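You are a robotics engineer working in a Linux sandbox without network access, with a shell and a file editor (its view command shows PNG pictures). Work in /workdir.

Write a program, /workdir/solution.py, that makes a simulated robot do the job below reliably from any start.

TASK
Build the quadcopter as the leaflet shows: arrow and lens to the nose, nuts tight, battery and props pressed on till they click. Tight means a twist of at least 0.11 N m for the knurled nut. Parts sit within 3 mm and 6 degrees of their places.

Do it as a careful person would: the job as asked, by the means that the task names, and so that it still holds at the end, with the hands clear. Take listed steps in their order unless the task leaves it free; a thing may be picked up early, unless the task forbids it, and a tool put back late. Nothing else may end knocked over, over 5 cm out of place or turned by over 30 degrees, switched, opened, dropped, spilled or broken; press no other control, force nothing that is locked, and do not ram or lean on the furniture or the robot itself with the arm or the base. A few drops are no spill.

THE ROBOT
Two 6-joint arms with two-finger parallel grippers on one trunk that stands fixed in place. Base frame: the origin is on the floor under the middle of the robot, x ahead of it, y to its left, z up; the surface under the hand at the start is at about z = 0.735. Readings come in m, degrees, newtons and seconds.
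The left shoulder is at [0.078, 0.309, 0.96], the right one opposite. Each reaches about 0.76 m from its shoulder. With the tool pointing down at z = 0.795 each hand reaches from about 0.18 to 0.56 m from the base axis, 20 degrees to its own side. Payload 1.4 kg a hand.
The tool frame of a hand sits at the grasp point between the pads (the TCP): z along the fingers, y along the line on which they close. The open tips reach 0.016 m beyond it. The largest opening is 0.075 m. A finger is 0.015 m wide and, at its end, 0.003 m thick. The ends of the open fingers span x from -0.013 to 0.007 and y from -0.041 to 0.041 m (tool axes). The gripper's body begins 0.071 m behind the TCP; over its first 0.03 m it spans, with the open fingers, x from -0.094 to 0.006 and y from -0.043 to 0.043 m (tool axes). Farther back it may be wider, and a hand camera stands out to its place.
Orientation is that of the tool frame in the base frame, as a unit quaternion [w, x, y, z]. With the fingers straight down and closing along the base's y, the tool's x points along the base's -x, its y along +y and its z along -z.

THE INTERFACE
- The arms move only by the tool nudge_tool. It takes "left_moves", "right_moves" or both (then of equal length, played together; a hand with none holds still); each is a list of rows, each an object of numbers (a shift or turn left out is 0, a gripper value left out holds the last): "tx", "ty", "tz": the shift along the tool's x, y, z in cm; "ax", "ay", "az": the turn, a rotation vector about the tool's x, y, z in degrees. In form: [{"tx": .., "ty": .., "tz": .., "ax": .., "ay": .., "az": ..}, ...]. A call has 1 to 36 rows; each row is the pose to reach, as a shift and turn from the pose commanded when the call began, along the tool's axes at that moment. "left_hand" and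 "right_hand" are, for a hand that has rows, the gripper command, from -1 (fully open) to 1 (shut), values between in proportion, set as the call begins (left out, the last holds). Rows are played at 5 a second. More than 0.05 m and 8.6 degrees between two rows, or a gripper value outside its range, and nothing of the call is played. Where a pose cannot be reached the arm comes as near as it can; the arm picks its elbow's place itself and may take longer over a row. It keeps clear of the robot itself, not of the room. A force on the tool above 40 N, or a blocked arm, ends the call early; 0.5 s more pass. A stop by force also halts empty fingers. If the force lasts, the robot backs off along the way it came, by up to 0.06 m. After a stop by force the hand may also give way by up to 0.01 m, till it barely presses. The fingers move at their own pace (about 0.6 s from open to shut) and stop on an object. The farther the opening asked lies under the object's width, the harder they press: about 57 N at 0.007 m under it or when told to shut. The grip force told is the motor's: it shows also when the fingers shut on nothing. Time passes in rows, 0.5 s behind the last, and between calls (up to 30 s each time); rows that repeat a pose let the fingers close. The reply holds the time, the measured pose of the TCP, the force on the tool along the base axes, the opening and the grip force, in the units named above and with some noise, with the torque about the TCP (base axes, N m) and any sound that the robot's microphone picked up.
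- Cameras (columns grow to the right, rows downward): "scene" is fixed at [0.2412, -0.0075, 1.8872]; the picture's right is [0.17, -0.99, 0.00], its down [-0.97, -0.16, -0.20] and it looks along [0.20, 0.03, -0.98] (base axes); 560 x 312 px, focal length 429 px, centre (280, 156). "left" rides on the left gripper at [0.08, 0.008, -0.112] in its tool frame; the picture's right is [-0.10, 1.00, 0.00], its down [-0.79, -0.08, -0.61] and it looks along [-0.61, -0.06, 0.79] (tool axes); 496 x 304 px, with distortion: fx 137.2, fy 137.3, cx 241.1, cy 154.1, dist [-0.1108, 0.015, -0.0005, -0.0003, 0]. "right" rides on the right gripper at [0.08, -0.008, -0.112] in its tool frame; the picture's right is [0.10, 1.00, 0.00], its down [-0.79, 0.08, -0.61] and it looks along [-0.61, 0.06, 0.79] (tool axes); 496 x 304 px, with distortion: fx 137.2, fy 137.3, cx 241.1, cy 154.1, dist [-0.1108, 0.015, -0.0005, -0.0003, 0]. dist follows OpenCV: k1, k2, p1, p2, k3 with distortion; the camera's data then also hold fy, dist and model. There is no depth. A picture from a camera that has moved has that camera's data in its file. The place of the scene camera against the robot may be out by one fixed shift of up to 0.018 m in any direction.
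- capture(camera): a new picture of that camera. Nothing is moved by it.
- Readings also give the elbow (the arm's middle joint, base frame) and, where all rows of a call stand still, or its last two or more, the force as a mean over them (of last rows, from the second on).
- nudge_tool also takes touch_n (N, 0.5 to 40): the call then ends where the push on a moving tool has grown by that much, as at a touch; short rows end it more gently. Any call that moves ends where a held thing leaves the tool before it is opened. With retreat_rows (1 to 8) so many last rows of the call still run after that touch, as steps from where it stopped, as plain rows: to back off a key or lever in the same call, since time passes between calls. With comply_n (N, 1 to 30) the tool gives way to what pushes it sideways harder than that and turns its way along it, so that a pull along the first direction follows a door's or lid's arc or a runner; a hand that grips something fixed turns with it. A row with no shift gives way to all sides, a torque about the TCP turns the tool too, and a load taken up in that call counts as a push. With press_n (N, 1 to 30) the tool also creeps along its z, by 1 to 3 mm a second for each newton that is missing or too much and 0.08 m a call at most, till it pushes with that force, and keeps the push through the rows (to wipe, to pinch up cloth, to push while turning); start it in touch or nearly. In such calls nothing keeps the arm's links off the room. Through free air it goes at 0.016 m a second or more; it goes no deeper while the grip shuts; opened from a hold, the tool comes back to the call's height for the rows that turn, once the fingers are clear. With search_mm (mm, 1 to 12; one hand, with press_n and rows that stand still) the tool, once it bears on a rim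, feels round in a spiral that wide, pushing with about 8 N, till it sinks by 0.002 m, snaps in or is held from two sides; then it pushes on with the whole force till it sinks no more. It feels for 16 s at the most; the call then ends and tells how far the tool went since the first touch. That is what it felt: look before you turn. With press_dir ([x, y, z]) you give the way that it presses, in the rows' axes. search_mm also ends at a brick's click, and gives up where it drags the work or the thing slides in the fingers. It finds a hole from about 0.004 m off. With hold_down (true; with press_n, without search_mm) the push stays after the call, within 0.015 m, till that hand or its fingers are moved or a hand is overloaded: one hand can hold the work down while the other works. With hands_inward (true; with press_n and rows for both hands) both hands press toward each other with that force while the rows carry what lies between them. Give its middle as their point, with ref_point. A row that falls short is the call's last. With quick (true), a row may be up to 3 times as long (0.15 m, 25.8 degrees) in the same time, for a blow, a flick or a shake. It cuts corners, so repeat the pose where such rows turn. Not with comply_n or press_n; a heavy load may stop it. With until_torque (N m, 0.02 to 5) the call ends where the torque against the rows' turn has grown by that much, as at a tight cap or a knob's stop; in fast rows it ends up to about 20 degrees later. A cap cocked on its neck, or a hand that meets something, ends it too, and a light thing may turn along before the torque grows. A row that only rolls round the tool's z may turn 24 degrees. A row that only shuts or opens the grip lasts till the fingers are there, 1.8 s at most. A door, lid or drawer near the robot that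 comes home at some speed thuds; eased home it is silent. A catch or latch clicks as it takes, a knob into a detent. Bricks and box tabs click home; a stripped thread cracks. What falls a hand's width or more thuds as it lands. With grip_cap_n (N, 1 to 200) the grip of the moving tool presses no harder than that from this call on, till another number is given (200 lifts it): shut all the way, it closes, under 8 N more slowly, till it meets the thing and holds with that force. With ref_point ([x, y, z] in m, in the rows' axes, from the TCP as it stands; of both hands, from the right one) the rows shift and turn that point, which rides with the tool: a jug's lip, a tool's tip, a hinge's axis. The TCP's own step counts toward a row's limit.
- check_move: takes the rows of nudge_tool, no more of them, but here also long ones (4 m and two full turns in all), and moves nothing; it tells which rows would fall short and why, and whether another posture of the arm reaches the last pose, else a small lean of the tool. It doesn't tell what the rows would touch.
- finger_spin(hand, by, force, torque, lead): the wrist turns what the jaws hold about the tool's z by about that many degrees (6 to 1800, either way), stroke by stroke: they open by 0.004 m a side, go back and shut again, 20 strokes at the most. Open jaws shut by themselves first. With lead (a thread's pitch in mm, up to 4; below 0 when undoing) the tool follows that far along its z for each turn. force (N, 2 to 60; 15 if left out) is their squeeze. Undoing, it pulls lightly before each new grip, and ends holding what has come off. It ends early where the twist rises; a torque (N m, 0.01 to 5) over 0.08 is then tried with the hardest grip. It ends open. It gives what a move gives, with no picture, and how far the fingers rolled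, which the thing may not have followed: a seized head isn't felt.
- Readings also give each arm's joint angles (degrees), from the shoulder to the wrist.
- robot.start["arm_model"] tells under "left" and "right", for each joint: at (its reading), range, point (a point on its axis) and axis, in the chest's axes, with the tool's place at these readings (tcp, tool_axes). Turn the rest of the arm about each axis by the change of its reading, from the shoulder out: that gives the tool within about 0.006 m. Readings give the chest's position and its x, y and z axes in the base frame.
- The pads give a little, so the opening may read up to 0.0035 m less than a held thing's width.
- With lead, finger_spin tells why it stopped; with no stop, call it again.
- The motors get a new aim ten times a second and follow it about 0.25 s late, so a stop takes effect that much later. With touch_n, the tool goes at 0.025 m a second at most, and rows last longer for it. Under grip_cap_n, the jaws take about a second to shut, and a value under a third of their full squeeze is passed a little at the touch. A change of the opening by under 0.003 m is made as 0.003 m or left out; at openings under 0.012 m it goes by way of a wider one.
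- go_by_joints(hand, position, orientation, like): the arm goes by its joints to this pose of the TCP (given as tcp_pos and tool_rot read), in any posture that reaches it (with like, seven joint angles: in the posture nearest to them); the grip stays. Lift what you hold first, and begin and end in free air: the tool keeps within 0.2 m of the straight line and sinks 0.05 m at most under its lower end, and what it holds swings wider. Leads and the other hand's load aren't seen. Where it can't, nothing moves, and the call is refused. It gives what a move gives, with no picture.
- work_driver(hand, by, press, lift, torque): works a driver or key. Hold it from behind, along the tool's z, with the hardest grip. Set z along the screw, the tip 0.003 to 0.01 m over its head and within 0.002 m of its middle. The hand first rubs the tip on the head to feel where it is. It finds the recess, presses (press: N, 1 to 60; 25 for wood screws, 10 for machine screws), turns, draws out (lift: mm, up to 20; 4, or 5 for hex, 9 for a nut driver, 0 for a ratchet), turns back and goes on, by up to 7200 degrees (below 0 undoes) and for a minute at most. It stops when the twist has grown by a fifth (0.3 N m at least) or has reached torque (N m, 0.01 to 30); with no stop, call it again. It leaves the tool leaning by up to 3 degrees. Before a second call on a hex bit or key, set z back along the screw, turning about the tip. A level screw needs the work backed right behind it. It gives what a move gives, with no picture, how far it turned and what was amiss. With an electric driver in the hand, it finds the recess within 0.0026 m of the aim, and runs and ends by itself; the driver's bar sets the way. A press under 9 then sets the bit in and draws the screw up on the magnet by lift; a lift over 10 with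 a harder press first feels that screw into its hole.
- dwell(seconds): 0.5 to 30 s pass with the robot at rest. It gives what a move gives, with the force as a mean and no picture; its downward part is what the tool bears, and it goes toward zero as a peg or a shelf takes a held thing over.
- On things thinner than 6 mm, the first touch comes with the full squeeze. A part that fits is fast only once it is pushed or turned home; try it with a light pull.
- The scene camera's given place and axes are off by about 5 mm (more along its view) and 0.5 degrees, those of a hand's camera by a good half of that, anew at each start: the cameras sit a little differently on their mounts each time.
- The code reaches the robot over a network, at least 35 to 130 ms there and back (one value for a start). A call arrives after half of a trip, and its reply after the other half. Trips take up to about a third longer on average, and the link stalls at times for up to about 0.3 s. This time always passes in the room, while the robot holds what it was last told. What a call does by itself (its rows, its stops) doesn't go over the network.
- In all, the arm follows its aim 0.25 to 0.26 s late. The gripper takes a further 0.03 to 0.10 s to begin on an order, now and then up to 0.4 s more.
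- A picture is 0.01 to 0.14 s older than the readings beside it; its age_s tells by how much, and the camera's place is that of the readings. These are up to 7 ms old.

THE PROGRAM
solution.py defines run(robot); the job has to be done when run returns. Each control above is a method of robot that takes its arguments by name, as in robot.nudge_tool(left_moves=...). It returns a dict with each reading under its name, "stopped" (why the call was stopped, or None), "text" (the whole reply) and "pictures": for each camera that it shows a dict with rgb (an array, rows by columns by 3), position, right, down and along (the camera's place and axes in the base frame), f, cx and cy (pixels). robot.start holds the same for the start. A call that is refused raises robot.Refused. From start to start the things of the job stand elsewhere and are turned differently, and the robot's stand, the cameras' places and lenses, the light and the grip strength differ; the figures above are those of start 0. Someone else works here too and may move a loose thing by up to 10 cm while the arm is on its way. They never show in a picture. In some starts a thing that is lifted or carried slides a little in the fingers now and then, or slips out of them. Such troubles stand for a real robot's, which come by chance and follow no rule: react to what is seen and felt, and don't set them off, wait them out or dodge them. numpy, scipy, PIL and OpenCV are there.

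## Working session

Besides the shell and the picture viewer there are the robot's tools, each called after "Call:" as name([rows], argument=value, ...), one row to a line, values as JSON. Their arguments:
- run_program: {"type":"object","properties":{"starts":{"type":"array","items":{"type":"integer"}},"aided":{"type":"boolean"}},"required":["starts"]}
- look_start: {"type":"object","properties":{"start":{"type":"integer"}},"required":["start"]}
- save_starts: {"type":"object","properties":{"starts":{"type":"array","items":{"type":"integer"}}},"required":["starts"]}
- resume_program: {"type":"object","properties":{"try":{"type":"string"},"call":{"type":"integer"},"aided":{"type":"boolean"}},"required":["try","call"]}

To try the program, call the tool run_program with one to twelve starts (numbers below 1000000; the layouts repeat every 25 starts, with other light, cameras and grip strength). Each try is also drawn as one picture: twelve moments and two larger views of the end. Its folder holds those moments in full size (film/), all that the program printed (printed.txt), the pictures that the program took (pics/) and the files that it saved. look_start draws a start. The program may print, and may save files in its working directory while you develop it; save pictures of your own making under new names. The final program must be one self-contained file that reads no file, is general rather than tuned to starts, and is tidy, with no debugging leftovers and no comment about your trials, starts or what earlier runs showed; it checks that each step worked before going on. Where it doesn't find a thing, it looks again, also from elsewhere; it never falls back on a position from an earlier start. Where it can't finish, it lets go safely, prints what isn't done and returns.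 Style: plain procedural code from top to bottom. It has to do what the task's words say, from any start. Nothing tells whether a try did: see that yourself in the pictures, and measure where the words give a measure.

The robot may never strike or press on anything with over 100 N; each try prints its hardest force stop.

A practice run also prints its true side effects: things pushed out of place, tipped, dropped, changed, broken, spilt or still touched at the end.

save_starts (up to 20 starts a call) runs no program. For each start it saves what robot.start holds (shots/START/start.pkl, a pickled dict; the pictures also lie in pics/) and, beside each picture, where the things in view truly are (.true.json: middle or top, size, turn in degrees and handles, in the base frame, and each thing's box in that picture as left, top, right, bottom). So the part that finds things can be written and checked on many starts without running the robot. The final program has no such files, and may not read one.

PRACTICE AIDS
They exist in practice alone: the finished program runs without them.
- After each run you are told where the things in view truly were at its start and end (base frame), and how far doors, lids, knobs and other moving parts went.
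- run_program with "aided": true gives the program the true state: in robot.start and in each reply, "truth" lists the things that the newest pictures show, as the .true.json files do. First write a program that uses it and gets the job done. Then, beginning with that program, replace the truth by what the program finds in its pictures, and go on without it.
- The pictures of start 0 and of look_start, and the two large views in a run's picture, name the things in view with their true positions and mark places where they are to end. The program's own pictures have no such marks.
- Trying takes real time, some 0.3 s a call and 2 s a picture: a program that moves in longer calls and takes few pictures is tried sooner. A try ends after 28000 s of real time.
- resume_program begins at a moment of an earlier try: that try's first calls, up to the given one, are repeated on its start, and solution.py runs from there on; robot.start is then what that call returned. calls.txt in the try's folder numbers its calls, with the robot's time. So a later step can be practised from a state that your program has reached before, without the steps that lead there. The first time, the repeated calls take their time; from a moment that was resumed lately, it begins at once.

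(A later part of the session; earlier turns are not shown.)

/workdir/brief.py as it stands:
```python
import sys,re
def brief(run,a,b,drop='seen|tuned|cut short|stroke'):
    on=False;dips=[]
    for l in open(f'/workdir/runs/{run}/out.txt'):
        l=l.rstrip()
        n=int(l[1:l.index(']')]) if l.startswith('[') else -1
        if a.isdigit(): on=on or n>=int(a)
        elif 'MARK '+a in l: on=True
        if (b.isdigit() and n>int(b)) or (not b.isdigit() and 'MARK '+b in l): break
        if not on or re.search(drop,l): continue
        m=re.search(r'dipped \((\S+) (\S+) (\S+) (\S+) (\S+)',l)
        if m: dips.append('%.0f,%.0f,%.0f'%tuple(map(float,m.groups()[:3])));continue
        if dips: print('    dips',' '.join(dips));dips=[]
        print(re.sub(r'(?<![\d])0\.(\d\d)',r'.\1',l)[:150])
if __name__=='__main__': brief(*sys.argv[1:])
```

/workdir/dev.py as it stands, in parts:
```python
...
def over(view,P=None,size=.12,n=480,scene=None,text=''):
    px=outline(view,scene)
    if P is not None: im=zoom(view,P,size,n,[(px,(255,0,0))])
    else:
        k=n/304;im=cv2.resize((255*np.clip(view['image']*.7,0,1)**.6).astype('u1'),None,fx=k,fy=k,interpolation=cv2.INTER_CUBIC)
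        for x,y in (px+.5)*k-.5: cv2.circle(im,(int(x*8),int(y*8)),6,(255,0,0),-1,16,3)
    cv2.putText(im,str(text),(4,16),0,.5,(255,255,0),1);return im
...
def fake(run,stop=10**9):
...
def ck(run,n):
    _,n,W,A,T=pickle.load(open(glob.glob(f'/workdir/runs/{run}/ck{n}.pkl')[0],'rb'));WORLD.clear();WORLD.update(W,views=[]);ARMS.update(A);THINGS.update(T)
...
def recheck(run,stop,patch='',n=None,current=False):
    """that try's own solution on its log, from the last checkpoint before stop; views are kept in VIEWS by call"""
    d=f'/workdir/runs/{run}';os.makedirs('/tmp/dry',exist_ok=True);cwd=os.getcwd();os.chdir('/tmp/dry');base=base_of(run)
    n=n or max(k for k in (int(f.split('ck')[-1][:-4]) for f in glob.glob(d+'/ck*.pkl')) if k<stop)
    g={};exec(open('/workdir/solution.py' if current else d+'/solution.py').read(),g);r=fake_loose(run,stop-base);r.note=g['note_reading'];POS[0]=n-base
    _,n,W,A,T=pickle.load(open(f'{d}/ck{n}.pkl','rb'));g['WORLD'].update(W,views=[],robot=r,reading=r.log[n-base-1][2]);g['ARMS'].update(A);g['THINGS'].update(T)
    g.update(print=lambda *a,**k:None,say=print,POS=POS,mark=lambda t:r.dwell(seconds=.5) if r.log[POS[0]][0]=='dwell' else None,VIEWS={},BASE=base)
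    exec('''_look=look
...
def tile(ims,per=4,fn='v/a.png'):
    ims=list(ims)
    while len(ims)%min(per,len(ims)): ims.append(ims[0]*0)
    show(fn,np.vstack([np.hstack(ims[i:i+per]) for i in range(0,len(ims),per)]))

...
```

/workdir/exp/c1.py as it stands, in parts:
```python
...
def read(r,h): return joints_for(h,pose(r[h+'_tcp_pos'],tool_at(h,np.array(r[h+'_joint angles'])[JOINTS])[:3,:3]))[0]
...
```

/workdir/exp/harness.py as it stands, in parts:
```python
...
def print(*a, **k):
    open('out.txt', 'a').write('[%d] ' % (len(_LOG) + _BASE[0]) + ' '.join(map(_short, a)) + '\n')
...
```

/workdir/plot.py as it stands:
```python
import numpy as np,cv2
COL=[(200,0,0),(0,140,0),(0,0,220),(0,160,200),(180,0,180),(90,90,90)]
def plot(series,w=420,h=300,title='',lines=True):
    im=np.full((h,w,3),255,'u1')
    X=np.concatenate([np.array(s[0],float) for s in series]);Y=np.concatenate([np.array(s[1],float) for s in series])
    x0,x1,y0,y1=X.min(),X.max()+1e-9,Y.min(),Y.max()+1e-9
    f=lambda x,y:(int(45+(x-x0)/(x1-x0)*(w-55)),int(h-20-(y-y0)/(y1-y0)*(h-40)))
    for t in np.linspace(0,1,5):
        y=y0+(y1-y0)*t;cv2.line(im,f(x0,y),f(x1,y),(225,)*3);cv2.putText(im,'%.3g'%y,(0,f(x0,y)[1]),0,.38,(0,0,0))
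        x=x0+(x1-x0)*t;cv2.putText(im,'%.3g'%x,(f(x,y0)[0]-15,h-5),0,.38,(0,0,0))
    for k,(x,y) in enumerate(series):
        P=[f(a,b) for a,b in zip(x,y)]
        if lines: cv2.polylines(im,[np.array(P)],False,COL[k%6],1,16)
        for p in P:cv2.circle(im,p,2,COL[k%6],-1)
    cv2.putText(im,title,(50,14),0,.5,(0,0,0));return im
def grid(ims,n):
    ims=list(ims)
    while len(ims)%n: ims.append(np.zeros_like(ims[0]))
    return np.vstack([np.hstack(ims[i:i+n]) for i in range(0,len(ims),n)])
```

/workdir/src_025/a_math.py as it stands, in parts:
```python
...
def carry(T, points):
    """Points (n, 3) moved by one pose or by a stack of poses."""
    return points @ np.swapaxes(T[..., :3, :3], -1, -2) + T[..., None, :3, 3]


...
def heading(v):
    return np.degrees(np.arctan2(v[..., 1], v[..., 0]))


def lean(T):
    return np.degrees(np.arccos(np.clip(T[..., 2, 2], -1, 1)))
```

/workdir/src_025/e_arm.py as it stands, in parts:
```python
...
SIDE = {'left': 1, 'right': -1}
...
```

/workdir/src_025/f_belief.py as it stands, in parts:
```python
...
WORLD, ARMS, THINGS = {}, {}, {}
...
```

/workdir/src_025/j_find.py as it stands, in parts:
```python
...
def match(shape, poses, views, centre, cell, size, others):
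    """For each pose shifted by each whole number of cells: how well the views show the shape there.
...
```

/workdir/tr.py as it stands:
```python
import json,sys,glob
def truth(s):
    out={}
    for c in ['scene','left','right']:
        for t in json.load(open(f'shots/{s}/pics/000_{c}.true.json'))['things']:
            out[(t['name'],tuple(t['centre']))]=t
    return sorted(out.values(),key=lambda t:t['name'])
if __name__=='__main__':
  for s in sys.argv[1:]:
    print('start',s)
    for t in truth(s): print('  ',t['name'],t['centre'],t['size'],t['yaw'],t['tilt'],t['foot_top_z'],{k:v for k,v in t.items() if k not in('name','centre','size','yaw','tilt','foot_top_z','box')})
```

```bash
cd /workdir && python3 brief.py 025_start129 "battery" "orange prop 2" 'tuned|cut short|stroke|    rub' | cut -c1-150 | head -90; cat src/g_see.py | sed -n '/^def take_in/,$p'
```

```text
[871] MARK battery t=2459 real=6713
[871] PLAN battery right (.00 .00) 1 4.3 32 45 45
[875] there? 78 .84 .73 ((.73 .30 (.23 .38)))
[878] down (-.90 -.01 -2.3 .01 .34 .12) (.99 -.42 -.09) (-12.0 59 71 18.3 58 -36)
[879] down (1.5 -.72 -.36 .05 .28 .05) (-.97 .42 -1.3) (-12.0 58 72 17.7 58 -37)
[883] lifted (55 .93 .32) 32 (.65 .37)
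[885] over (50 .54 .14) (1112 .73 10.7) (-9.6 3.7 16.8 -.63 1.6 1.3) (38 60 52 35 116 32)
[887] battery has slid in the fingers
[887]  seen (50 .72 .91) (1129 .72 8.6) (.00 .00)
    dips -2,-0,-7
[897]    down (-1.5 -.47 2.6 -.68 -.07 .10) (-1.1 .12 4.3)
[898]   pressed 16 16 (-1.5 -.69 2.5 -.40 .09 -.07) (-1.6 .44 1.9) 32
[899]   pressed 24 22 (-2.0 1.1 2.2 -.00 .03 .02) (-1.0 -.88 1.5) 32
[900] TEXT stopped in row 7 (right hand): the arm was blocked; the commanded pose is now the measured one
[901]   pressed 31 22 (-3.0 .82 2.0 .51 -.27 -.01) (-1.00 .12 .09) 32
[902] TEXT heard: snap
[902] TEXT stopped in row 7 (right hand): the arm was blocked; the commanded pose is now the measured one
[903]   pressed 38 22 (-2.1 1.1 1.0 .36 -.14 .18) (1.4 .07 -.38) 32
[907] seated? 68 .77 (-1.0 -.11 .76 -.06 .72 -.22)
[908] MARK green prop 1 t=2534 real=6852
[908] PLAN green prop 1 right False 2 5.3 14.4 1.3 .00
[910] there? 93 .82 .67 ((.66 .21 (.57 180)))
[913] down (.34 -.20 -.59 .16 .45 -.03) (-.89 -.18 -1.1) (-10.3 42 99 41 88 80)
[917] lifted (97 .61 .52) 13.9 (.54 1.1)
[922] there? 92 .94 .77 ((.77 .30 (.61 .31)))
[922] PLAN green prop 1 left (95 95) 1 4.2 14.4 45 45
[926] there? 90 .62 .61 ((.61 .36 (1.2 180)))
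[929] down (.51 1.5 .12 .21 .26 .13) (-.27 1.2 -.10) (51 53 87 -2.4 72 -18.0)
[933] lifted (31 .63 .09) 13.9 (1.4 .48)
[935] over (31 .81 .09) (939 .70 10.5) (1.8 2.9 24 .19 .06 .30) (16.1 61 57 16.7 90 -.21)
[937]  seen (31 .87 .17) (916 .67 7.4) (.00 .00)
    dips 0,-0,-1 0,-0,-1
[954]    down (1.0 .37 2.4 .44 -.22 -.02) (-1.9 1.0 -.43)
[955] TEXT heard: snap
[955]   pressed 16 16 (.11 -.35 1.0 .37 -.20 -.05) (-.35 -.89 2.2) 13.9
[959] seated? 82 .76 (-.72 .36 -.02 1.2 -.20 -.50)
[963] SQUARE green prop 1 .87 frame -2.0 room 8.7
[964] MARK orange prop 1 t=2661 real=7041
[964] PLAN orange prop 1 right False 3 14.7 14.4 18.7 53
[968] there? 93 .88 .56 ((.45 1.3 (17.5 151)))
[971] down (-2.6 1.5 -3.2 .32 .48 .30) (-1.1 -.28 2.3) (-10.3 37 112 13.4 98 -43)
[972] down (2.4 .62 -3.2 -.05 -.06 .19) (-1.0 1.2 4.8) (-10.4 36 112 13.8 98 -43)
[973] down (-2.7 .15 -3.5 .24 .50 .06) (-.43 .81 2.9) (-10.2 37 112 13.5 98 -43)
[978] lifted (90 .88 19.6) 12.6 (3.8 6.7)
[978] PLAN orange prop 1 right False 3 9.2 14.4 23 53
[983] there? 90 .80 .17 ((.17 88 (.73 .92)))
[983] PLAN orange prop 1 right False 2 6.9 14.4 32 55
[985] there? 98 .93 .21 ((.22 90 (.27 1.9)))
[988] down (-3.4 -.37 -3.9 -.33 .76 -.29) (.38 -.81 .31) (-14.9 57 85 52 55 67)
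[989] down (2.0 -1.0 -.51 -.02 .08 .05) (-1.2 .23 1.2) (-14.9 56 87 51 56 67)
[993] lifted (131 .95 14.1) 13.4 (1.8 3.8)
[998] there? 127 .72 .46 ((.45 1.2 (.69 180)))
[998] PLAN orange prop 1 right (95 -95) 1 4.8 14.4 45 46
[1000] there? 93 .99 .68 ((.69 .55 (.74 .67)))
[1003] down (.28 -2.1 -.02 -.13 .23 -.22) (-.91 .32 1.2) (36 47 99 4.7 55 -41)
[1007] lifted (39 .93 1.9) 13.9 (1.7 .88)
[1009] over (35 .79 .19) (890 .79 15.1) (-1.1 -4.6 17.8 -.32 .40 -.68) (21 68 46 23 94 7.2)
[1011]  seen (34 .84 .29) (893 .76 14.1) (.00 .00)
    dips -0,1,-2 0,-0,-6
[1021]    down (1.9 1.0 1.6 .09 -.39 .10) (-.53 .51 3.1)
[1022]   pressed 16 16 (2.1 .45 1.1 -.24 .04 .24) (-.62 -.39 1.1) 13.9
[1023] TEXT heard: snap
[1023]   pressed 24 21 (3.1 -1.1 -.19 -.41 .30 -.04) (-2.9 -.84 1.2) 13.9
[1027] seated? 90 .92 (.20 .19 -1.1 -.19 .88 .03)
[1031] SQUARE orange prop 1 -.38 frame -1.4 room 20
[1032] MARK green prop 2 t=2832 real=7299
[1032] PLAN green prop 2 right False 2 4.0 14.4 41 36
[1034] there? 112 .80 .62 ((.61 90 (.46 .72)))
[1037] down (-2.3 1.2 .22 .29 .47 .08) (-.51 -.19 .29) (-9.3 20 149 -19.9 64 -31)
[1041] lifted (108 .97 3.6) 13.5 (.82 1.9)
[1046] there? 72 .90 .56 ((.56 .36 (.10 180)))
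[1046] PLAN green prop 2 right (-95 -95) 1 1.6 14.4 15.0 15.3
[1048] there? 97 .70 .76 ((.76 .21 (.28 .22)))
[1051] down (-1.6 .08 1.2 .07 .36 .02) (-.23 -1.00 .40) (7.3 36 109 24 83 -22)
[1055] lifted (88 .91 .68) 13.9 (1.9 .65)
[1057] over (84 .46 .08) (462 .89 1.5) (-.96 .46 27 .26 -.63 .46) (28 50 68 49 85 -15.3)
[1059]  seen (86 .50 .06) (414 .82 .82) (.00 .00)
    dips -0,-0,-1 -0,-0,-1
[1069] over (84 .53 .21) (440 .89 3.1) (-2.1 -2.4 24 .10 .47 -.12) (28 50 68 50 84 -14.9)
[1071]  seen (86 .56 .08) (421 .85 2.3) (-.00 .00)
    dips -3,-2,0 -3,-3,-0
[1085]    down (-.05 .21 1.3 -.09 .48 .09) (-.44 .51 3.2)
[1086] TEXT heard: snap
[1086]   pressed 16 16 (-.45 -.07 .05 -.00 .53 .02) (-.54 -.49 2.1) 13.9
[1090] seated? 99 .47 (-1.2 1.1 .32 .05 .44 -.11)
[1094] SQUARE green prop 2 -1.0 frame -1.1 room 27
def take_in(hand, view, names, least_share=0.0):
    """Corrects the belief by the outlines of the named things, unless too few of them are found.

    Gives the number of outline samples in view, the share of them that was found, and how unlikely the correction is.
    """
    scene, arm = scene_now(hand), ARMS[hand]
    view['T'] = camera_pose(hand)
    rows = []
    for name in names:
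        origin = scene[name][1][:3, 3]
        own = thing_slopes(name) if name in THINGS else tool_slopes(hand, origin) if name == 'fingers' else 0
        rows.append(own - camera_slopes(hand, origin))
    A, P = np.concatenate(rows + [np.eye(UNKNOWNS)[[arm['slot'] + SWELL]]]), WORLD['spread']
    slack = [spreads(.3, .08) if name == 'board' else spreads(.4, .3) if name == 'fingers' else spreads(.12, .25)
             for name in names]
    S = A @ P @ A.T + np.diag(np.concatenate(slack + [[.1]]) ** 2)
    for i, (shape, T) in enumerate(scene[name] for name in names):
        depth_doubt = (T[:3, 3] - view['T'][:3, 3]) * 0.2 * MM / shape['radius']
        S[6 * i:6 * i + 3, 6 * i:6 * i + 3] += np.outer(depth_doubt, depth_doubt)
    fit = fit_outlines(view, scene, names, S, arm['errors'][SWELL])
    if fit is None:
        return 0, 0, 0
    y, H, counts, shares, strain = fit
    count, share = counts.sum(), counts @ shares / counts.sum()
    if share >= least_share and count > 6:
        P = P - P @ A.T @ np.linalg.solve(np.eye(len(S)) + H @ S, H) @ A @ P
        correct(WORLD['spread'] @ A.T @ np.linalg.solve(S, y))
        WORLD['spread'] = (P + P.T) / 2
        view['T'] = camera_pose(hand)
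    return count, share, strain


def take_in_load(hand, view, name):
    """Like take_in for a held part: it counts as having stayed as it was unless a slid or swung pose suits far better."""
    thing = THINGS[name]
    before, spread = thing['T'], WORLD['spread']
    stayed, tried = take_in(hand, view, [name], 2), []
    for swing in (0, -15, 15, -30, 30, -50, 50):
        if max([stayed[1] - 0.1] + [t[0] for t in tried]) < 0.6:
            thing['T'], WORLD['spread'] = pose(PAD, turn(1, swing)) @ pose(-PAD) @ before, spread.copy()
            loosen_about(name, PAD, spreads((3, .3, 3), (1.5, 6, 1.5)))
            count, share, strain = take_in(hand, view, [name], 2)
            share *= min(count / max(0.5 * stayed[0], 10), 1)
            tried.append((share - strain / 200 - abs(swing) / 300, thing['T'], WORLD['spread']))
    merit, T, wider = max(tried, key=lambda t: t[0], default=(0, None, None))
    if merit > max(stayed[1] + 0.2, 0.5):
        dbg(name, 'has slid in the fingers')
        thing['T'], WORLD['spread'] = T, wider
        return take_in(hand, view, [name], 0.5)
    thing['T'], WORLD['spread'] = before, spread
    return take_in(hand, view, [name], 0.5) if thing.pop('just taken', False) else stayed


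def take_in_fitted(hand, view, names):
    """Like take_in for the board with all that is fitted, which may have been pushed out of the jig."""
    stayed, spread = take_in(hand, view, names, 0.5), WORLD['spread']
    if stayed[1] >= 0.5:
        return stayed
    for mm in (3, 8) * (len(names) > 1):
        WORLD['spread'], least = spread.copy(), max(stayed[1] + 0.12, 0.5)
        jostle(mm, mm, 1.5)
        moved = take_in(hand, view, names, least)
        if moved[1] >= least:
            dbg('the frame has moved', stayed, moved, twist_between(np.eye(4), THINGS['frame']['T']) * TW)
            return moved
    WORLD['spread'] = spread
    return take_in(hand, view, names, 0.4)


def digest(hand, picture):
    """Lets one picture of a hand's camera correct the belief; gives the picture as a view."""
    view = make_view(picture)
    note_motion(hand, joints_for(hand, view['T'] @ inverse(ARMS[hand]['given_mount'])))
    view.update(T=camera_pose(hand), hand=hand, fits={}, load=[held_by(hand)])
    balance(view, scene_now(hand))
    eye = view['T'][:3, 3]
    near = sorted((np.linalg.norm(place_of(name)[:3, 3] - eye), name) for name, thing in THINGS.items()
                  if thing['known'] and thing['hand'] in (None, hand))
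    fixed = ['board'] + [name for far, name in near if THINGS[name]['placed'] and far < 0.4]
    view['fits']['fingers'] = take_in(hand, view, ['fingers'], 0.5)
    view['fits']['board'] = take_in_fitted(hand, view, fixed)
    for far, name in near:
        if THINGS[name]['hand']:
            view['fits'][name] = take_in_load(hand, view, name)
        elif far < 0.33 and name not in fixed:
            view['fits'][name] = take_in(hand, view, [name], 0.5)
    view['scene'] = scene_now(hand)
    return view
```

```bash
cd /workdir && cat > t2.py <<'E'
exec(open('dev.py').read())
run='025_start129'
g=recheck(run,1125,n=1032);V=g['VIEWS'];print(list(V))
tile([over(V[k],None,n=380,text=k) for k in V if k>=1090][:9],3)
for n,t in THINGS.items(): print(n,(t['T'][:3,3]*1e3).round(1),lean(t['T']).round(1),heading(t['T'][:3,0]).round(1))
E
python3 t2.py; grep -n "" runs/025_start129/calls.txt | sed -n '1094,1106p' | cut -c1-200
```

```text
[1034, 1036, 1041, 1046, 1048, 1050, 1055, 1057, 1059, 1069, 1071, 1090, 1092, 1094, 1097, 1099, 1104, 1109, 1113, 1115, 1120, 1122, 1124]
frame [-1.8 -0.6  3.5] 1.5 -1.6
arm 1 [ 26.  -29.8   6.5] 1.1 -46.3
arm 2 [27.6 27.4  5.6] 2.1 42.9
arm 3 [-29.8  29.5   6.1] 1.3 130.2
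arm 4 [-32.  -28.7   7.4] 1.6 -135.7
clamp [-1.9 -0.8 12.2] 2.1 -91.9
driver [-2.1 -0.5 14.3] 1.6 88.0
camera [-60.4   1.3   6.9] 1.8 -1.8
autopilot [-1.8 -0.3 22.4] 1.5 -2.5
deck [-2.4  0.3 13.9] 1.7 -2.1
nut 1 [28.5 28.3 42. ] 1.5 164.8
nut 2 [-29.4  30.6  42.5] 1.4 -16.9
nut 3 [ 26.2 -29.8  43.6] 1.4 28.3
nut 4 [-31.7 -27.8  44. ] 1.5 118.5
battery [-2.4  0.8 43.1] 2.1 -2.2
green prop 1 [96.5 91.3 26.7] 2.1 162.0
green prop 2 [-98.8 -93.3  33.6] 1.8 44.3
orange prop 1 [ 90.2 -96.9  31.7] 1.7 13.9
orange prop 2 [ 2.3 -0.1 19.3] 170.2 -0.3
1094:1094 2958.7 s capture
1095:1095 2960.1 s dwell
1096:1096 2967.5 s nudge_tool
1097:1097 2967.6 s capture
1098:1098 2970.8 s nudge_tool
1099:1099 2971.0 s capture
1100:1100 2973.7 s nudge_tool
1101:1101 2976.5 s nudge_tool
1102:1102 2977.5 s nudge_tool
1103:1103 2979.5 s nudge_tool
1104:1104 2979.6 s capture
1105:1105 2987.2 s nudge_tool
1106:1106 2989.9 s nudge_tool
```

View /workdir/v/a.png

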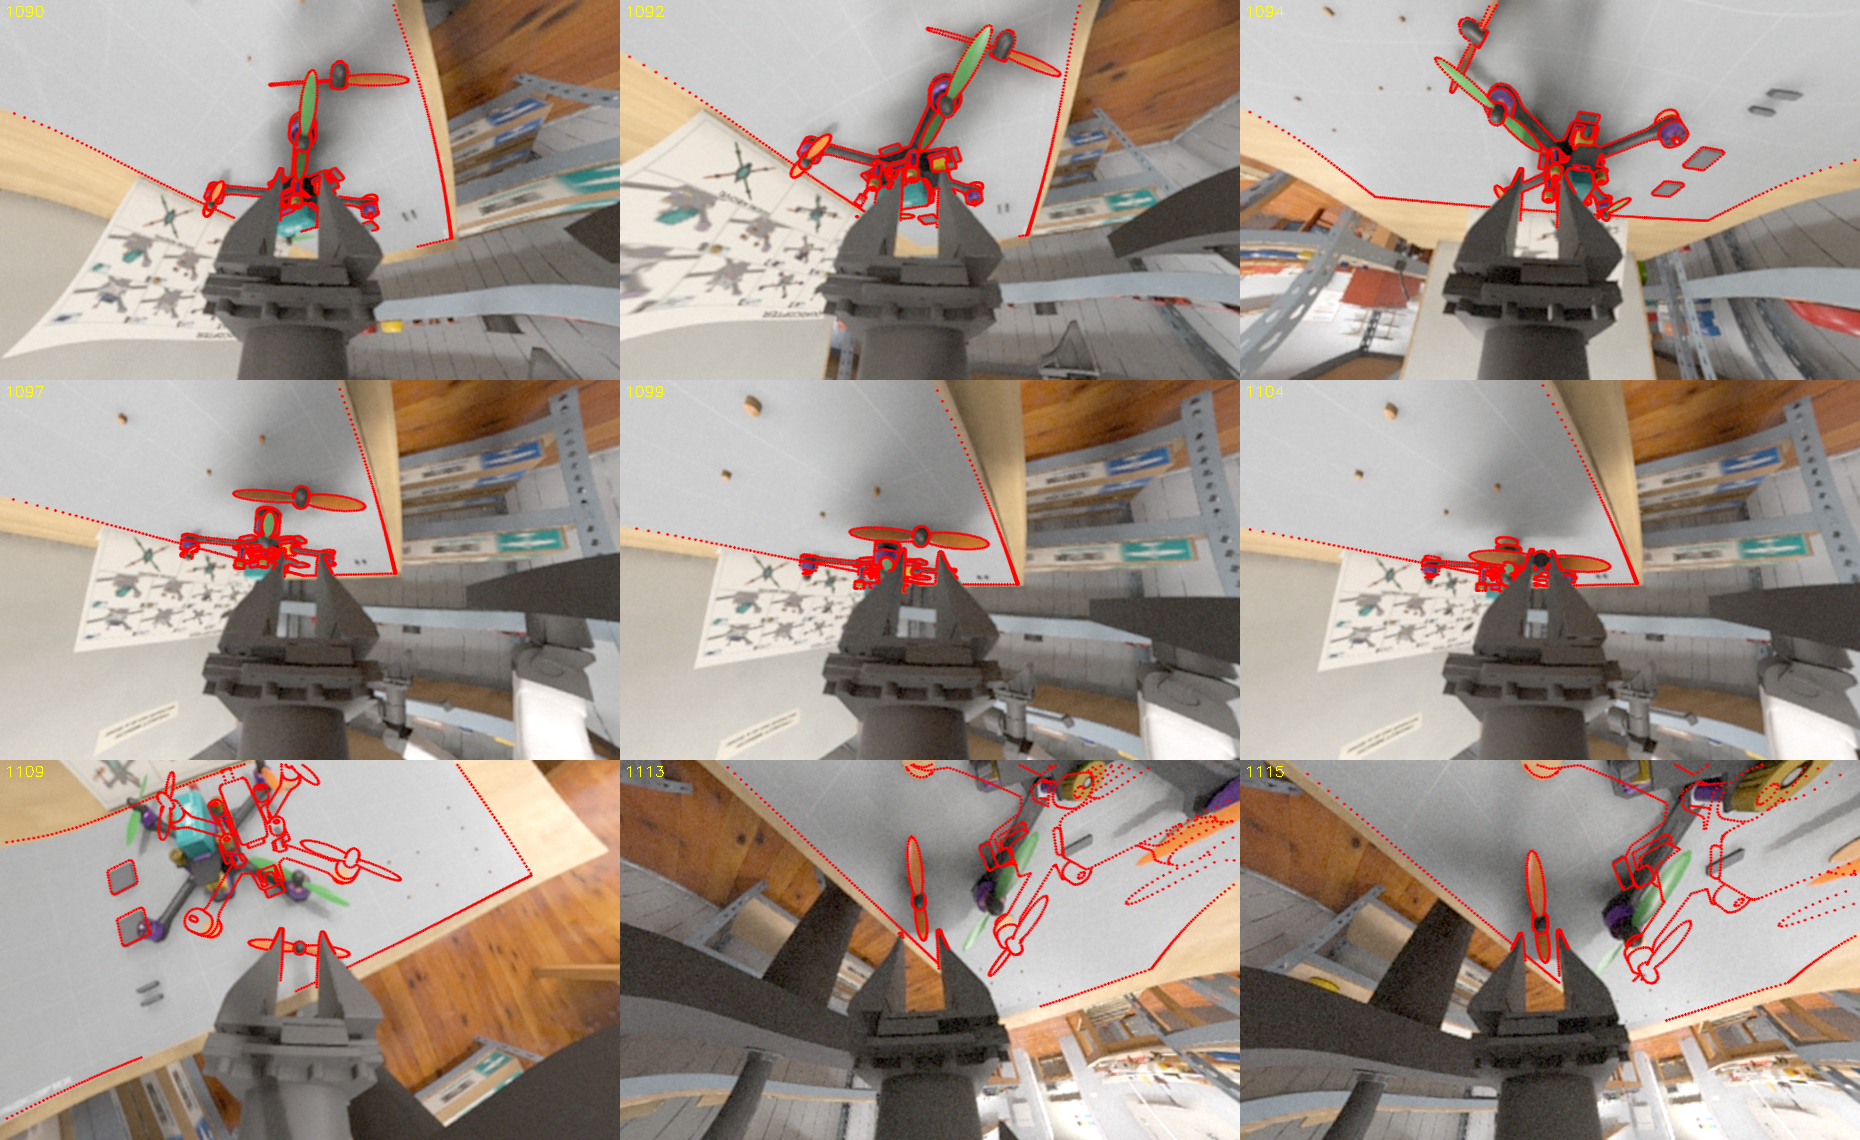

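```bash
cd /workdir && python3 brief.py 025_start145 0 330 'tuned|cut short|stroke|    rub' | cut -c1-150 | head -100
```

```text
[42] missing ()
[43] MARK arm 1 t=104 real=179
[43] PLAN battery right False 2 6.9 32 50 50
[47] there? 78 .91 .71 ((.71 .51 (.20 .50)))
[50] down (.22 .06 -.28 .21 .11 -.21) (2.2 .28 -.18) (8.8 75 41 33 51 -42)
[54] lifted (52 .63 1.2) 31 (.97 .75)
[59] there? 75 .86 .75 ((.74 .27 (.33 .29)))
[59] PLAN arm 1 left False 2 7.8 28 40 40
[63] there? 172 .89 .77 ((.78 .18 (.10 .17)))
[66] down (-.06 -1.5 -.10 .07 .18 -.29) (-1.2 .31 -.51) (-.53 65 57 29 117 37)
[70] lifted (173 .92 .33) 27 (1.2 .50)
[75] there? 169 .82 .80 ((.80 .63 (.13 .58)))
[75] PLAN arm 1 left (29 -29) 1 4.4 16.0 50 50
[77] there? 80 .75 .11 ((.12 1.8 (2.7 1.7)))
[80] down (-1.1 .72 -.26 .31 .82 -.04) (-.59 .40 -.21) (17.8 34 132 -29 62 -26)
[84] lifted (25 .53 .97) 15.2 (.84 1.4)
[86] over (18.4 .70 .16) (894 .71 3.0) (.55 5.3 14.8 .98 .95 .37) (27 73 36 25 75 -12.6)
[88]  seen (19.0 .69 .08) (874 .64 2.6) (.00 .00)
    dips 2,-1,2 4,-3,1
[95]  seen (17.5 .74 .15) (912 .66 2.4) (-.00 .00)
    dips -3,1,-11
[105]    down (-2.7 .47 19.4 .33 .66 .08) (-1.1 .41 -.41)
[106]    down (-2.5 1.1 3.0 .28 .57 .18) (.92 .39 -1.4)
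[107]    down (.21 .17 .48 .13 -.22 -.01) (-3.8 1.4 1.8)
[108] the fingers are hemmed in
[111] seated? 36 .09 (.20 -.60 .33 .22 -.27 .21)
[111] PLAN arm 1 right (29 -29) 1 7.9 28 55 55
[115] there? 134 .10 -.18 ((-.03 2.4 (97 62)))
[159] PLAN arm 1 left (29 -29) 1 6.7 16.0 44 50
[163] there? 70 .44 .16 ((.09 23 (100 66)))
[166] down (.01 3.3 -3.3 .12 .38 .29) (-.60 -.29 .09) (30 54 80 4.7 77 -19.3)
[167] down (-.14 .67 -1.6 .18 .35 .16) (-.20 .30 -.10) (30 54 81 4.2 77 -19.3)
[171] lifted (31 .76 2.5) 15.2 (1.0 1.3)
[173] the frame has moved (869 .50 8.4) (864 .62 11.0) (.31 2.6 2.3 3.6 -.04 -2.0)
[173] over (17.1 .73 .19) (864 .62 11.0) (-2.5 -1.1 21 -3.2 .73 2.0) (27 71 38 25 76 -12.7)
[175]  seen (22 .66 .10) (838 .62 4.4) (.00 .00)
    dips -1,-2,1 1,-2,1
[187]  seen (21 .59 .28) (858 .57 2.2) (-.00 .00)
    dips 1,-0,1 4,-2,1
[199]  seen (21 .62 .38) (862 .57 6.5) (.00 .00)
    dips 1,-1,1 3,-1,1
[208]  seen (22 .57 .29) (856 .60 7.2) (.00 .00)
[219] over (22 .66 .50) (833 .64 5.8) (-2.0 6.4 10.6 .82 .99 .36) (27 75 30 31 77 -16.2)
[221]  seen (22 .67 .48) (834 .61 4.7) (-.00 .00)
    dips 2,-1,1 5,-3,1
[233]  seen (20 .62 .23) (880 .59 9.9) (-.00 -.00)
    dips 1,-0,1 0,-1,-12
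[242]    down (-.32 2.2 19.2 .48 .11 .10) (3.3 -1.0 -.95)
[243]    down (-.07 1.9 3.9 .17 .13 .32) (2.6 -1.1 .14)
[244]    down (1.9 .88 2.6 -.21 -.44 .38) (2.5 -.42 .43)
[245]    down (2.2 -1.1 2.9 -.09 -.13 -1.3) (-2.5 1.1 .56)
[246]    down (1.9 -1.4 .62 -.70 -.34 1.4) (-.90 .01 -.21)
[247] the fingers are hemmed in
[250] seated? 39 .18 (1.3 -2.6 .61 -.41 -.32 .79)
[250] PLAN arm 1 right (29 -29) 1 13.4 28 55 55
[254] there? 147 .13 .02 ((.06 92 (41 95)))
[258] NOPLAN arm 1 None
[264] PLAN arm 1 right False 3 10.3 28 40 40
[268] there? 98 .19 .36 ((.46 3.1 (174 138)))
[274] PLAN arm 1 right False 2 8.6 28 45 30
[278] there? 139 .22 .28 ((.40 .94 (105 65)))
[284] PLAN arm 1 right False 2 8.8 28 40 40
[288] there? 105 .19 .36 ((.46 91 (108 121)))
[294] PLAN arm 1 right False 2 8.3 28 42 40
[298] there? 136 .19 .38 ((.41 23 (101 64)))
[301] down (-2.3 .17 -4.4 -.31 .24 .09) (.19 -.60 .60) (36 65 56 26 114 27)
[302] down (-2.0 -1.7 .14 -.36 .45 -.05) (.40 .20 .11) (36 65 57 25 114 27)
[305] arm 1 is not between the fingers
```

```bash
cd /workdir && cat > t2.py <<'E'
exec(open('dev.py').read())
run='025_start145'
g=recheck(run,172,n=43);V=g['VIEWS'];print(list(V))
ks=[k for k in V if k>=75][:8]+[k for k in V if k>=159][:1]
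tile([over(V[k],carry(V[k]['scene']['fingers'][1],np.array([[0,0,.02]]))[0],.28,500,text=k) for k in ks],3)
E
python3 t2.py
```

```text
[47, 49, 54, 59, 63, 65, 70, 75, 77, 79, 84, 86, 88, 95, 111, 115, 117, 119, 121, 123, 125, 127, 129, 131, 133, 135, 139, 141, 143, 145, 147, 149, 151, 153, 157, 159, 163, 165, 171]
```

View /workdir/v/a.png

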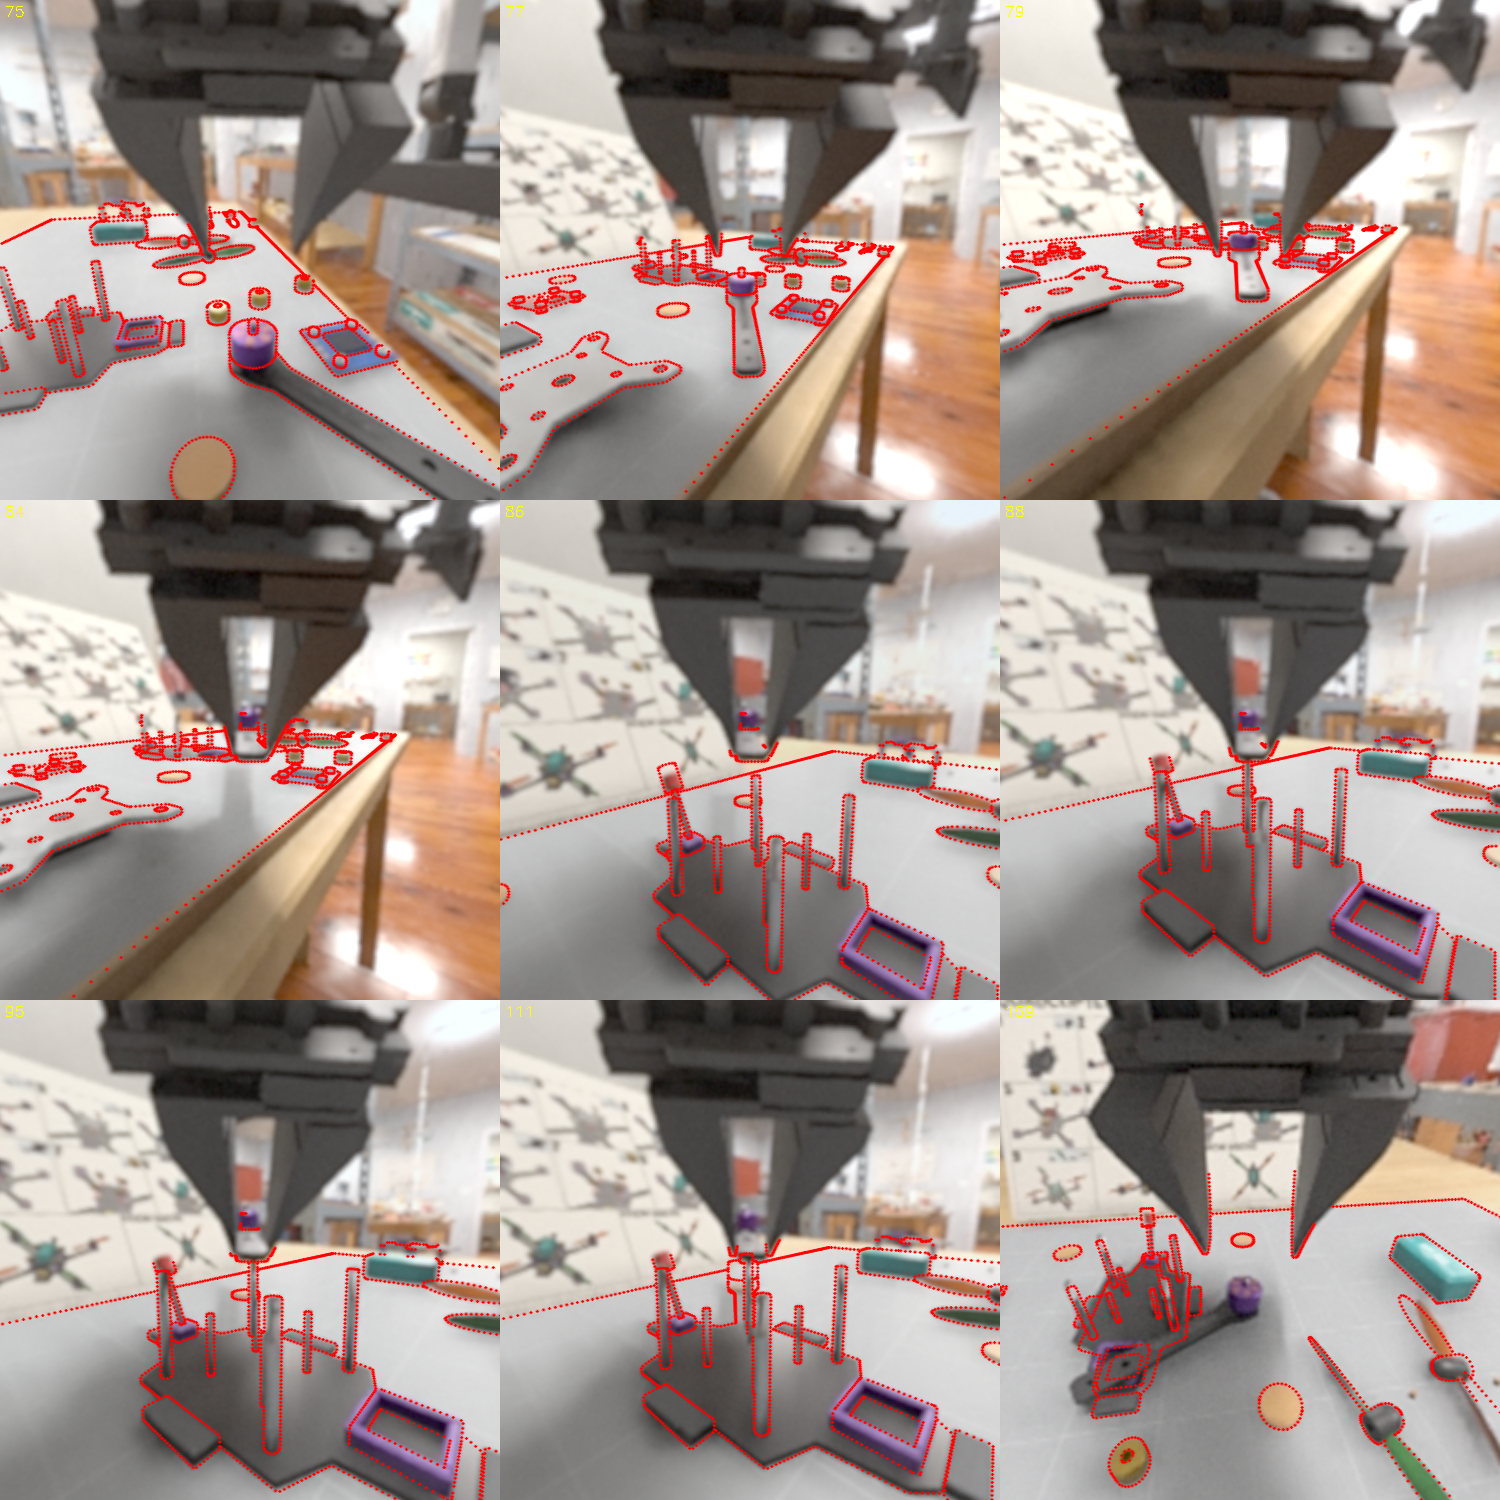

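```bash
cd /workdir && cat > t2.py <<'E'
exec(open('dev.py').read())
import re
for d in sorted(glob.glob('runs/025*')):
    run=d[5:];ks=[int(re.match(r'\[(\d+)',l).group(1)) for l in open(d+'/out.txt') if 'hemmed' in l]
    if not ks: continue
    log=fake(run).log
    for k in ks:
        h='left' if 'left_moves' in log[k-1][1] else 'right'
        prev=[l for l in open(d+'/out.txt') if 'PLAN' in l and int(re.match(r'\[(\d+)',l).group(1))<=k][-1].strip()
        print(run,k,prev,[(round((1-log[i][1].get(h+'_hand',np.nan))*37.5,1),round(log[i][2][h+'_opening']*1e3,1),log[i][2][h+'_grip_force']) for i in range(k-2,k+2) if log[i][0]!='capture'])
E
python3 t2.py
```

```text
025_start123 160 [125] PLAN arm 2 left (29 -29) 1 3.4 16.0 50 50 [(nan, 15.2, 57.5), (21.0, 17.2, 0.1), (16.4, 16.0, 9.1), (nan, 16.0, 9.7)]
025_start129 175 [151] PLAN arm 2 right (29 29) 1 3.0 16.0 50 50 [(nan, 15.1, 56.9), (21.0, 17.4, 0.1), (16.6, 15.8, 8.1), (nan, 15.8, 8.1)]
025_start145 108 [75] PLAN arm 1 left (29 -29) 1 4.4 16.0 50 50 [(nan, 15.2, 58.1), (21.0, 17.0, 0.0), (16.2, 15.8, 10.6), (nan, 15.8, 10.1)]
025_start145 247 [159] PLAN arm 1 left (29 -29) 1 6.7 16.0 44 50 [(nan, 15.2, 58.2), (21.0, 17.0, 0.0), (16.2, 15.8, 10.0), (nan, 15.8, 9.7)]
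```

```bash
cd /workdir && cat > t2.py <<'E'
exec(open('dev.py').read())
for run in ('025_start145','025_start123','025_start129','025_start118'):
    log=fake(run).log;rows=[];last={}
    for n,k,r in log:
        if n=='nudge_tool' and not isinstance(r,str):
            for h in SIDE:
                if h+'_hand' in k:
                    c=(1-k[h+'_hand'])*37.5
                    if c>5 and r[h+'_grip_force']<1: rows.append((h=='left',c,r[h+'_opening']*1e3-c,c-last.get(h,75)))
                last[h]=r[h+'_opening']*1e3
    rows=np.array(rows)
    for h in (0,1):
        for s in (1,-1):
            a=rows[(rows[:,0]==h)&(rows[:,3]*s>0)&(rows[:,1]<40)]
            if len(a): print(run,h,s,len(a),np.percentile(a[:,2],[0,10,50,90,100]))
E
python3 t2.py
```

```text
025_start145 0 1 1 [-0.2 -0.2 -0.2 -0.2 -0.2]
025_start145 0 -1 1 [0.2 0.2 0.2 0.2 0.2]
025_start145 1 1 3 [-4.   -4.   -4.   -0.64  0.2 ]
025_start145 1 -1 1 [-0.1 -0.1 -0.1 -0.1 -0.1]
025_start123 0 1 4 [0.   0.   0.   0.14 0.2 ]
025_start123 0 -1 3 [-0.5 -0.4  0.   0.   0. ]
025_start123 1 1 7 [-3.8  -1.52  0.    0.04  0.1 ]
025_start123 1 -1 1 [0. 0. 0. 0. 0.]
025_start129 0 1 17 [-3.6  -0.5  -0.    0.34  0.5 ]
025_start129 0 -1 6 [-0.5  -0.2   0.15  0.7   0.9 ]
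025_start129 1 1 122 [-0.5 -0.4  0.1  0.6  0.8]
025_start129 1 -1 18 [-0.6 -0.4  0.4  0.6  0.6]
025_start118 0 1 87 [-0.5  -0.34  0.2   0.3   0.6 ]
025_start118 0 -1 15 [-0.5  -0.3   0.2   0.48  0.6 ]
025_start118 1 1 20 [-0.5 -0.5 -0.5 -0.2 -0. ]
025_start118 1 -1 2 [-0.3  -0.27 -0.15 -0.03  0.  ]
```

```bash
cd /workdir && python3 tr.py 7 | grep -i "bottom\|board\|plate\|jig"; cat > t2.py <<'E'
exec(open('dev.py').read())
run='025_start132'
ks=sorted(int(f.split('ck')[-1][:-4]) for f in glob.glob(f'runs/{run}/ck*.pkl'))
for k in ks:
    ck(run,k);T=THINGS['frame']['T'];print(k,(WORLD['stand'][:3,3]*1e3).round(),heading(WORLD['stand'][:3,0]).round(1),(T[:3,3]*1e3).round(1),heading(T[:3,0]).round(1))
E
python3 t2.py
```

```text
   arm clamp plate [0.335, 0.08, 0.757] [0.072, 0.072, 0.003] -90.0 0 [0.756, 0.759] {}
   autopilot board [0.536, -0.001, 0.751] [0.041, 0.041, 0.008] 14.0 0 [0.747, 0.755] {}
   motor driver board [0.351, -0.041, 0.751] [0.044, 0.044, 0.008] -81.0 0 [0.747, 0.755] {}
43 [-463.  123. -750.] -2.1 [ 0.1 -0.4  0. ] -0.0
101 [-461.  122. -751.] -2.2 [0.4 0.1 0.1] -0.3
158 [-459.  123. -751.] -2.2 [0.2 0.4 0.1] -0.0
186 [-458.  123. -751.] -2.2 [-0.3 -0.3  0.1] 0.0
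225 [-458.  123. -751.] -2.2 [ 0.2 -1.1  0.1] 0.3
259 [-458.  122. -751.] -2.2 [ 0.5 -0.8  0.1] 0.1
289 [-458.  122. -751.] -2.2 [ 0.2 -0.4  0.1] 0.1
321 [-458.  122. -751.] -2.2 [-0.1 -0.4  0.1] -0.1
349 [-458.  122. -751.] -2.2 [ 0.  -0.3  0.1] 0.0
375 [-458.  122. -751.] -2.2 [-0.  -0.3  0.1] 0.2
439 [-458.  122. -751.] -2.2 [-0.3 -0.4  0.1] -0.8
495 [-458.  121. -750.] -2.2 [-0.2 -0.2  0.2] -1.8
609 [-458.  121. -750.] -2.2 [ 0.  -0.1  0.2] -1.9
682 [-458.  121. -750.] -2.2 [ 0.3 -0.2  0.1] -2.1
708 [-458.  121. -750.] -2.2 [ 0.1 -0.5  0.2] -2.1
867 [-458.  121. -750.] -2.2 [-0.3 -0.4  0.4] -2.3
1035 [-458.  121. -750.] -2.2 [-0.2 -0.7  0.2] -2.5
1304 [-458.  122. -749.] -2.1 [ 0.2 -7.   0.3] -1.3
1456 [-458.  123. -750.] -2.2 [ -0.5 -11.7   0.2] -1.7
1496 [-458.  123. -749.] -2.2 [ 0.1 -9.1  0.4] -1.8
```

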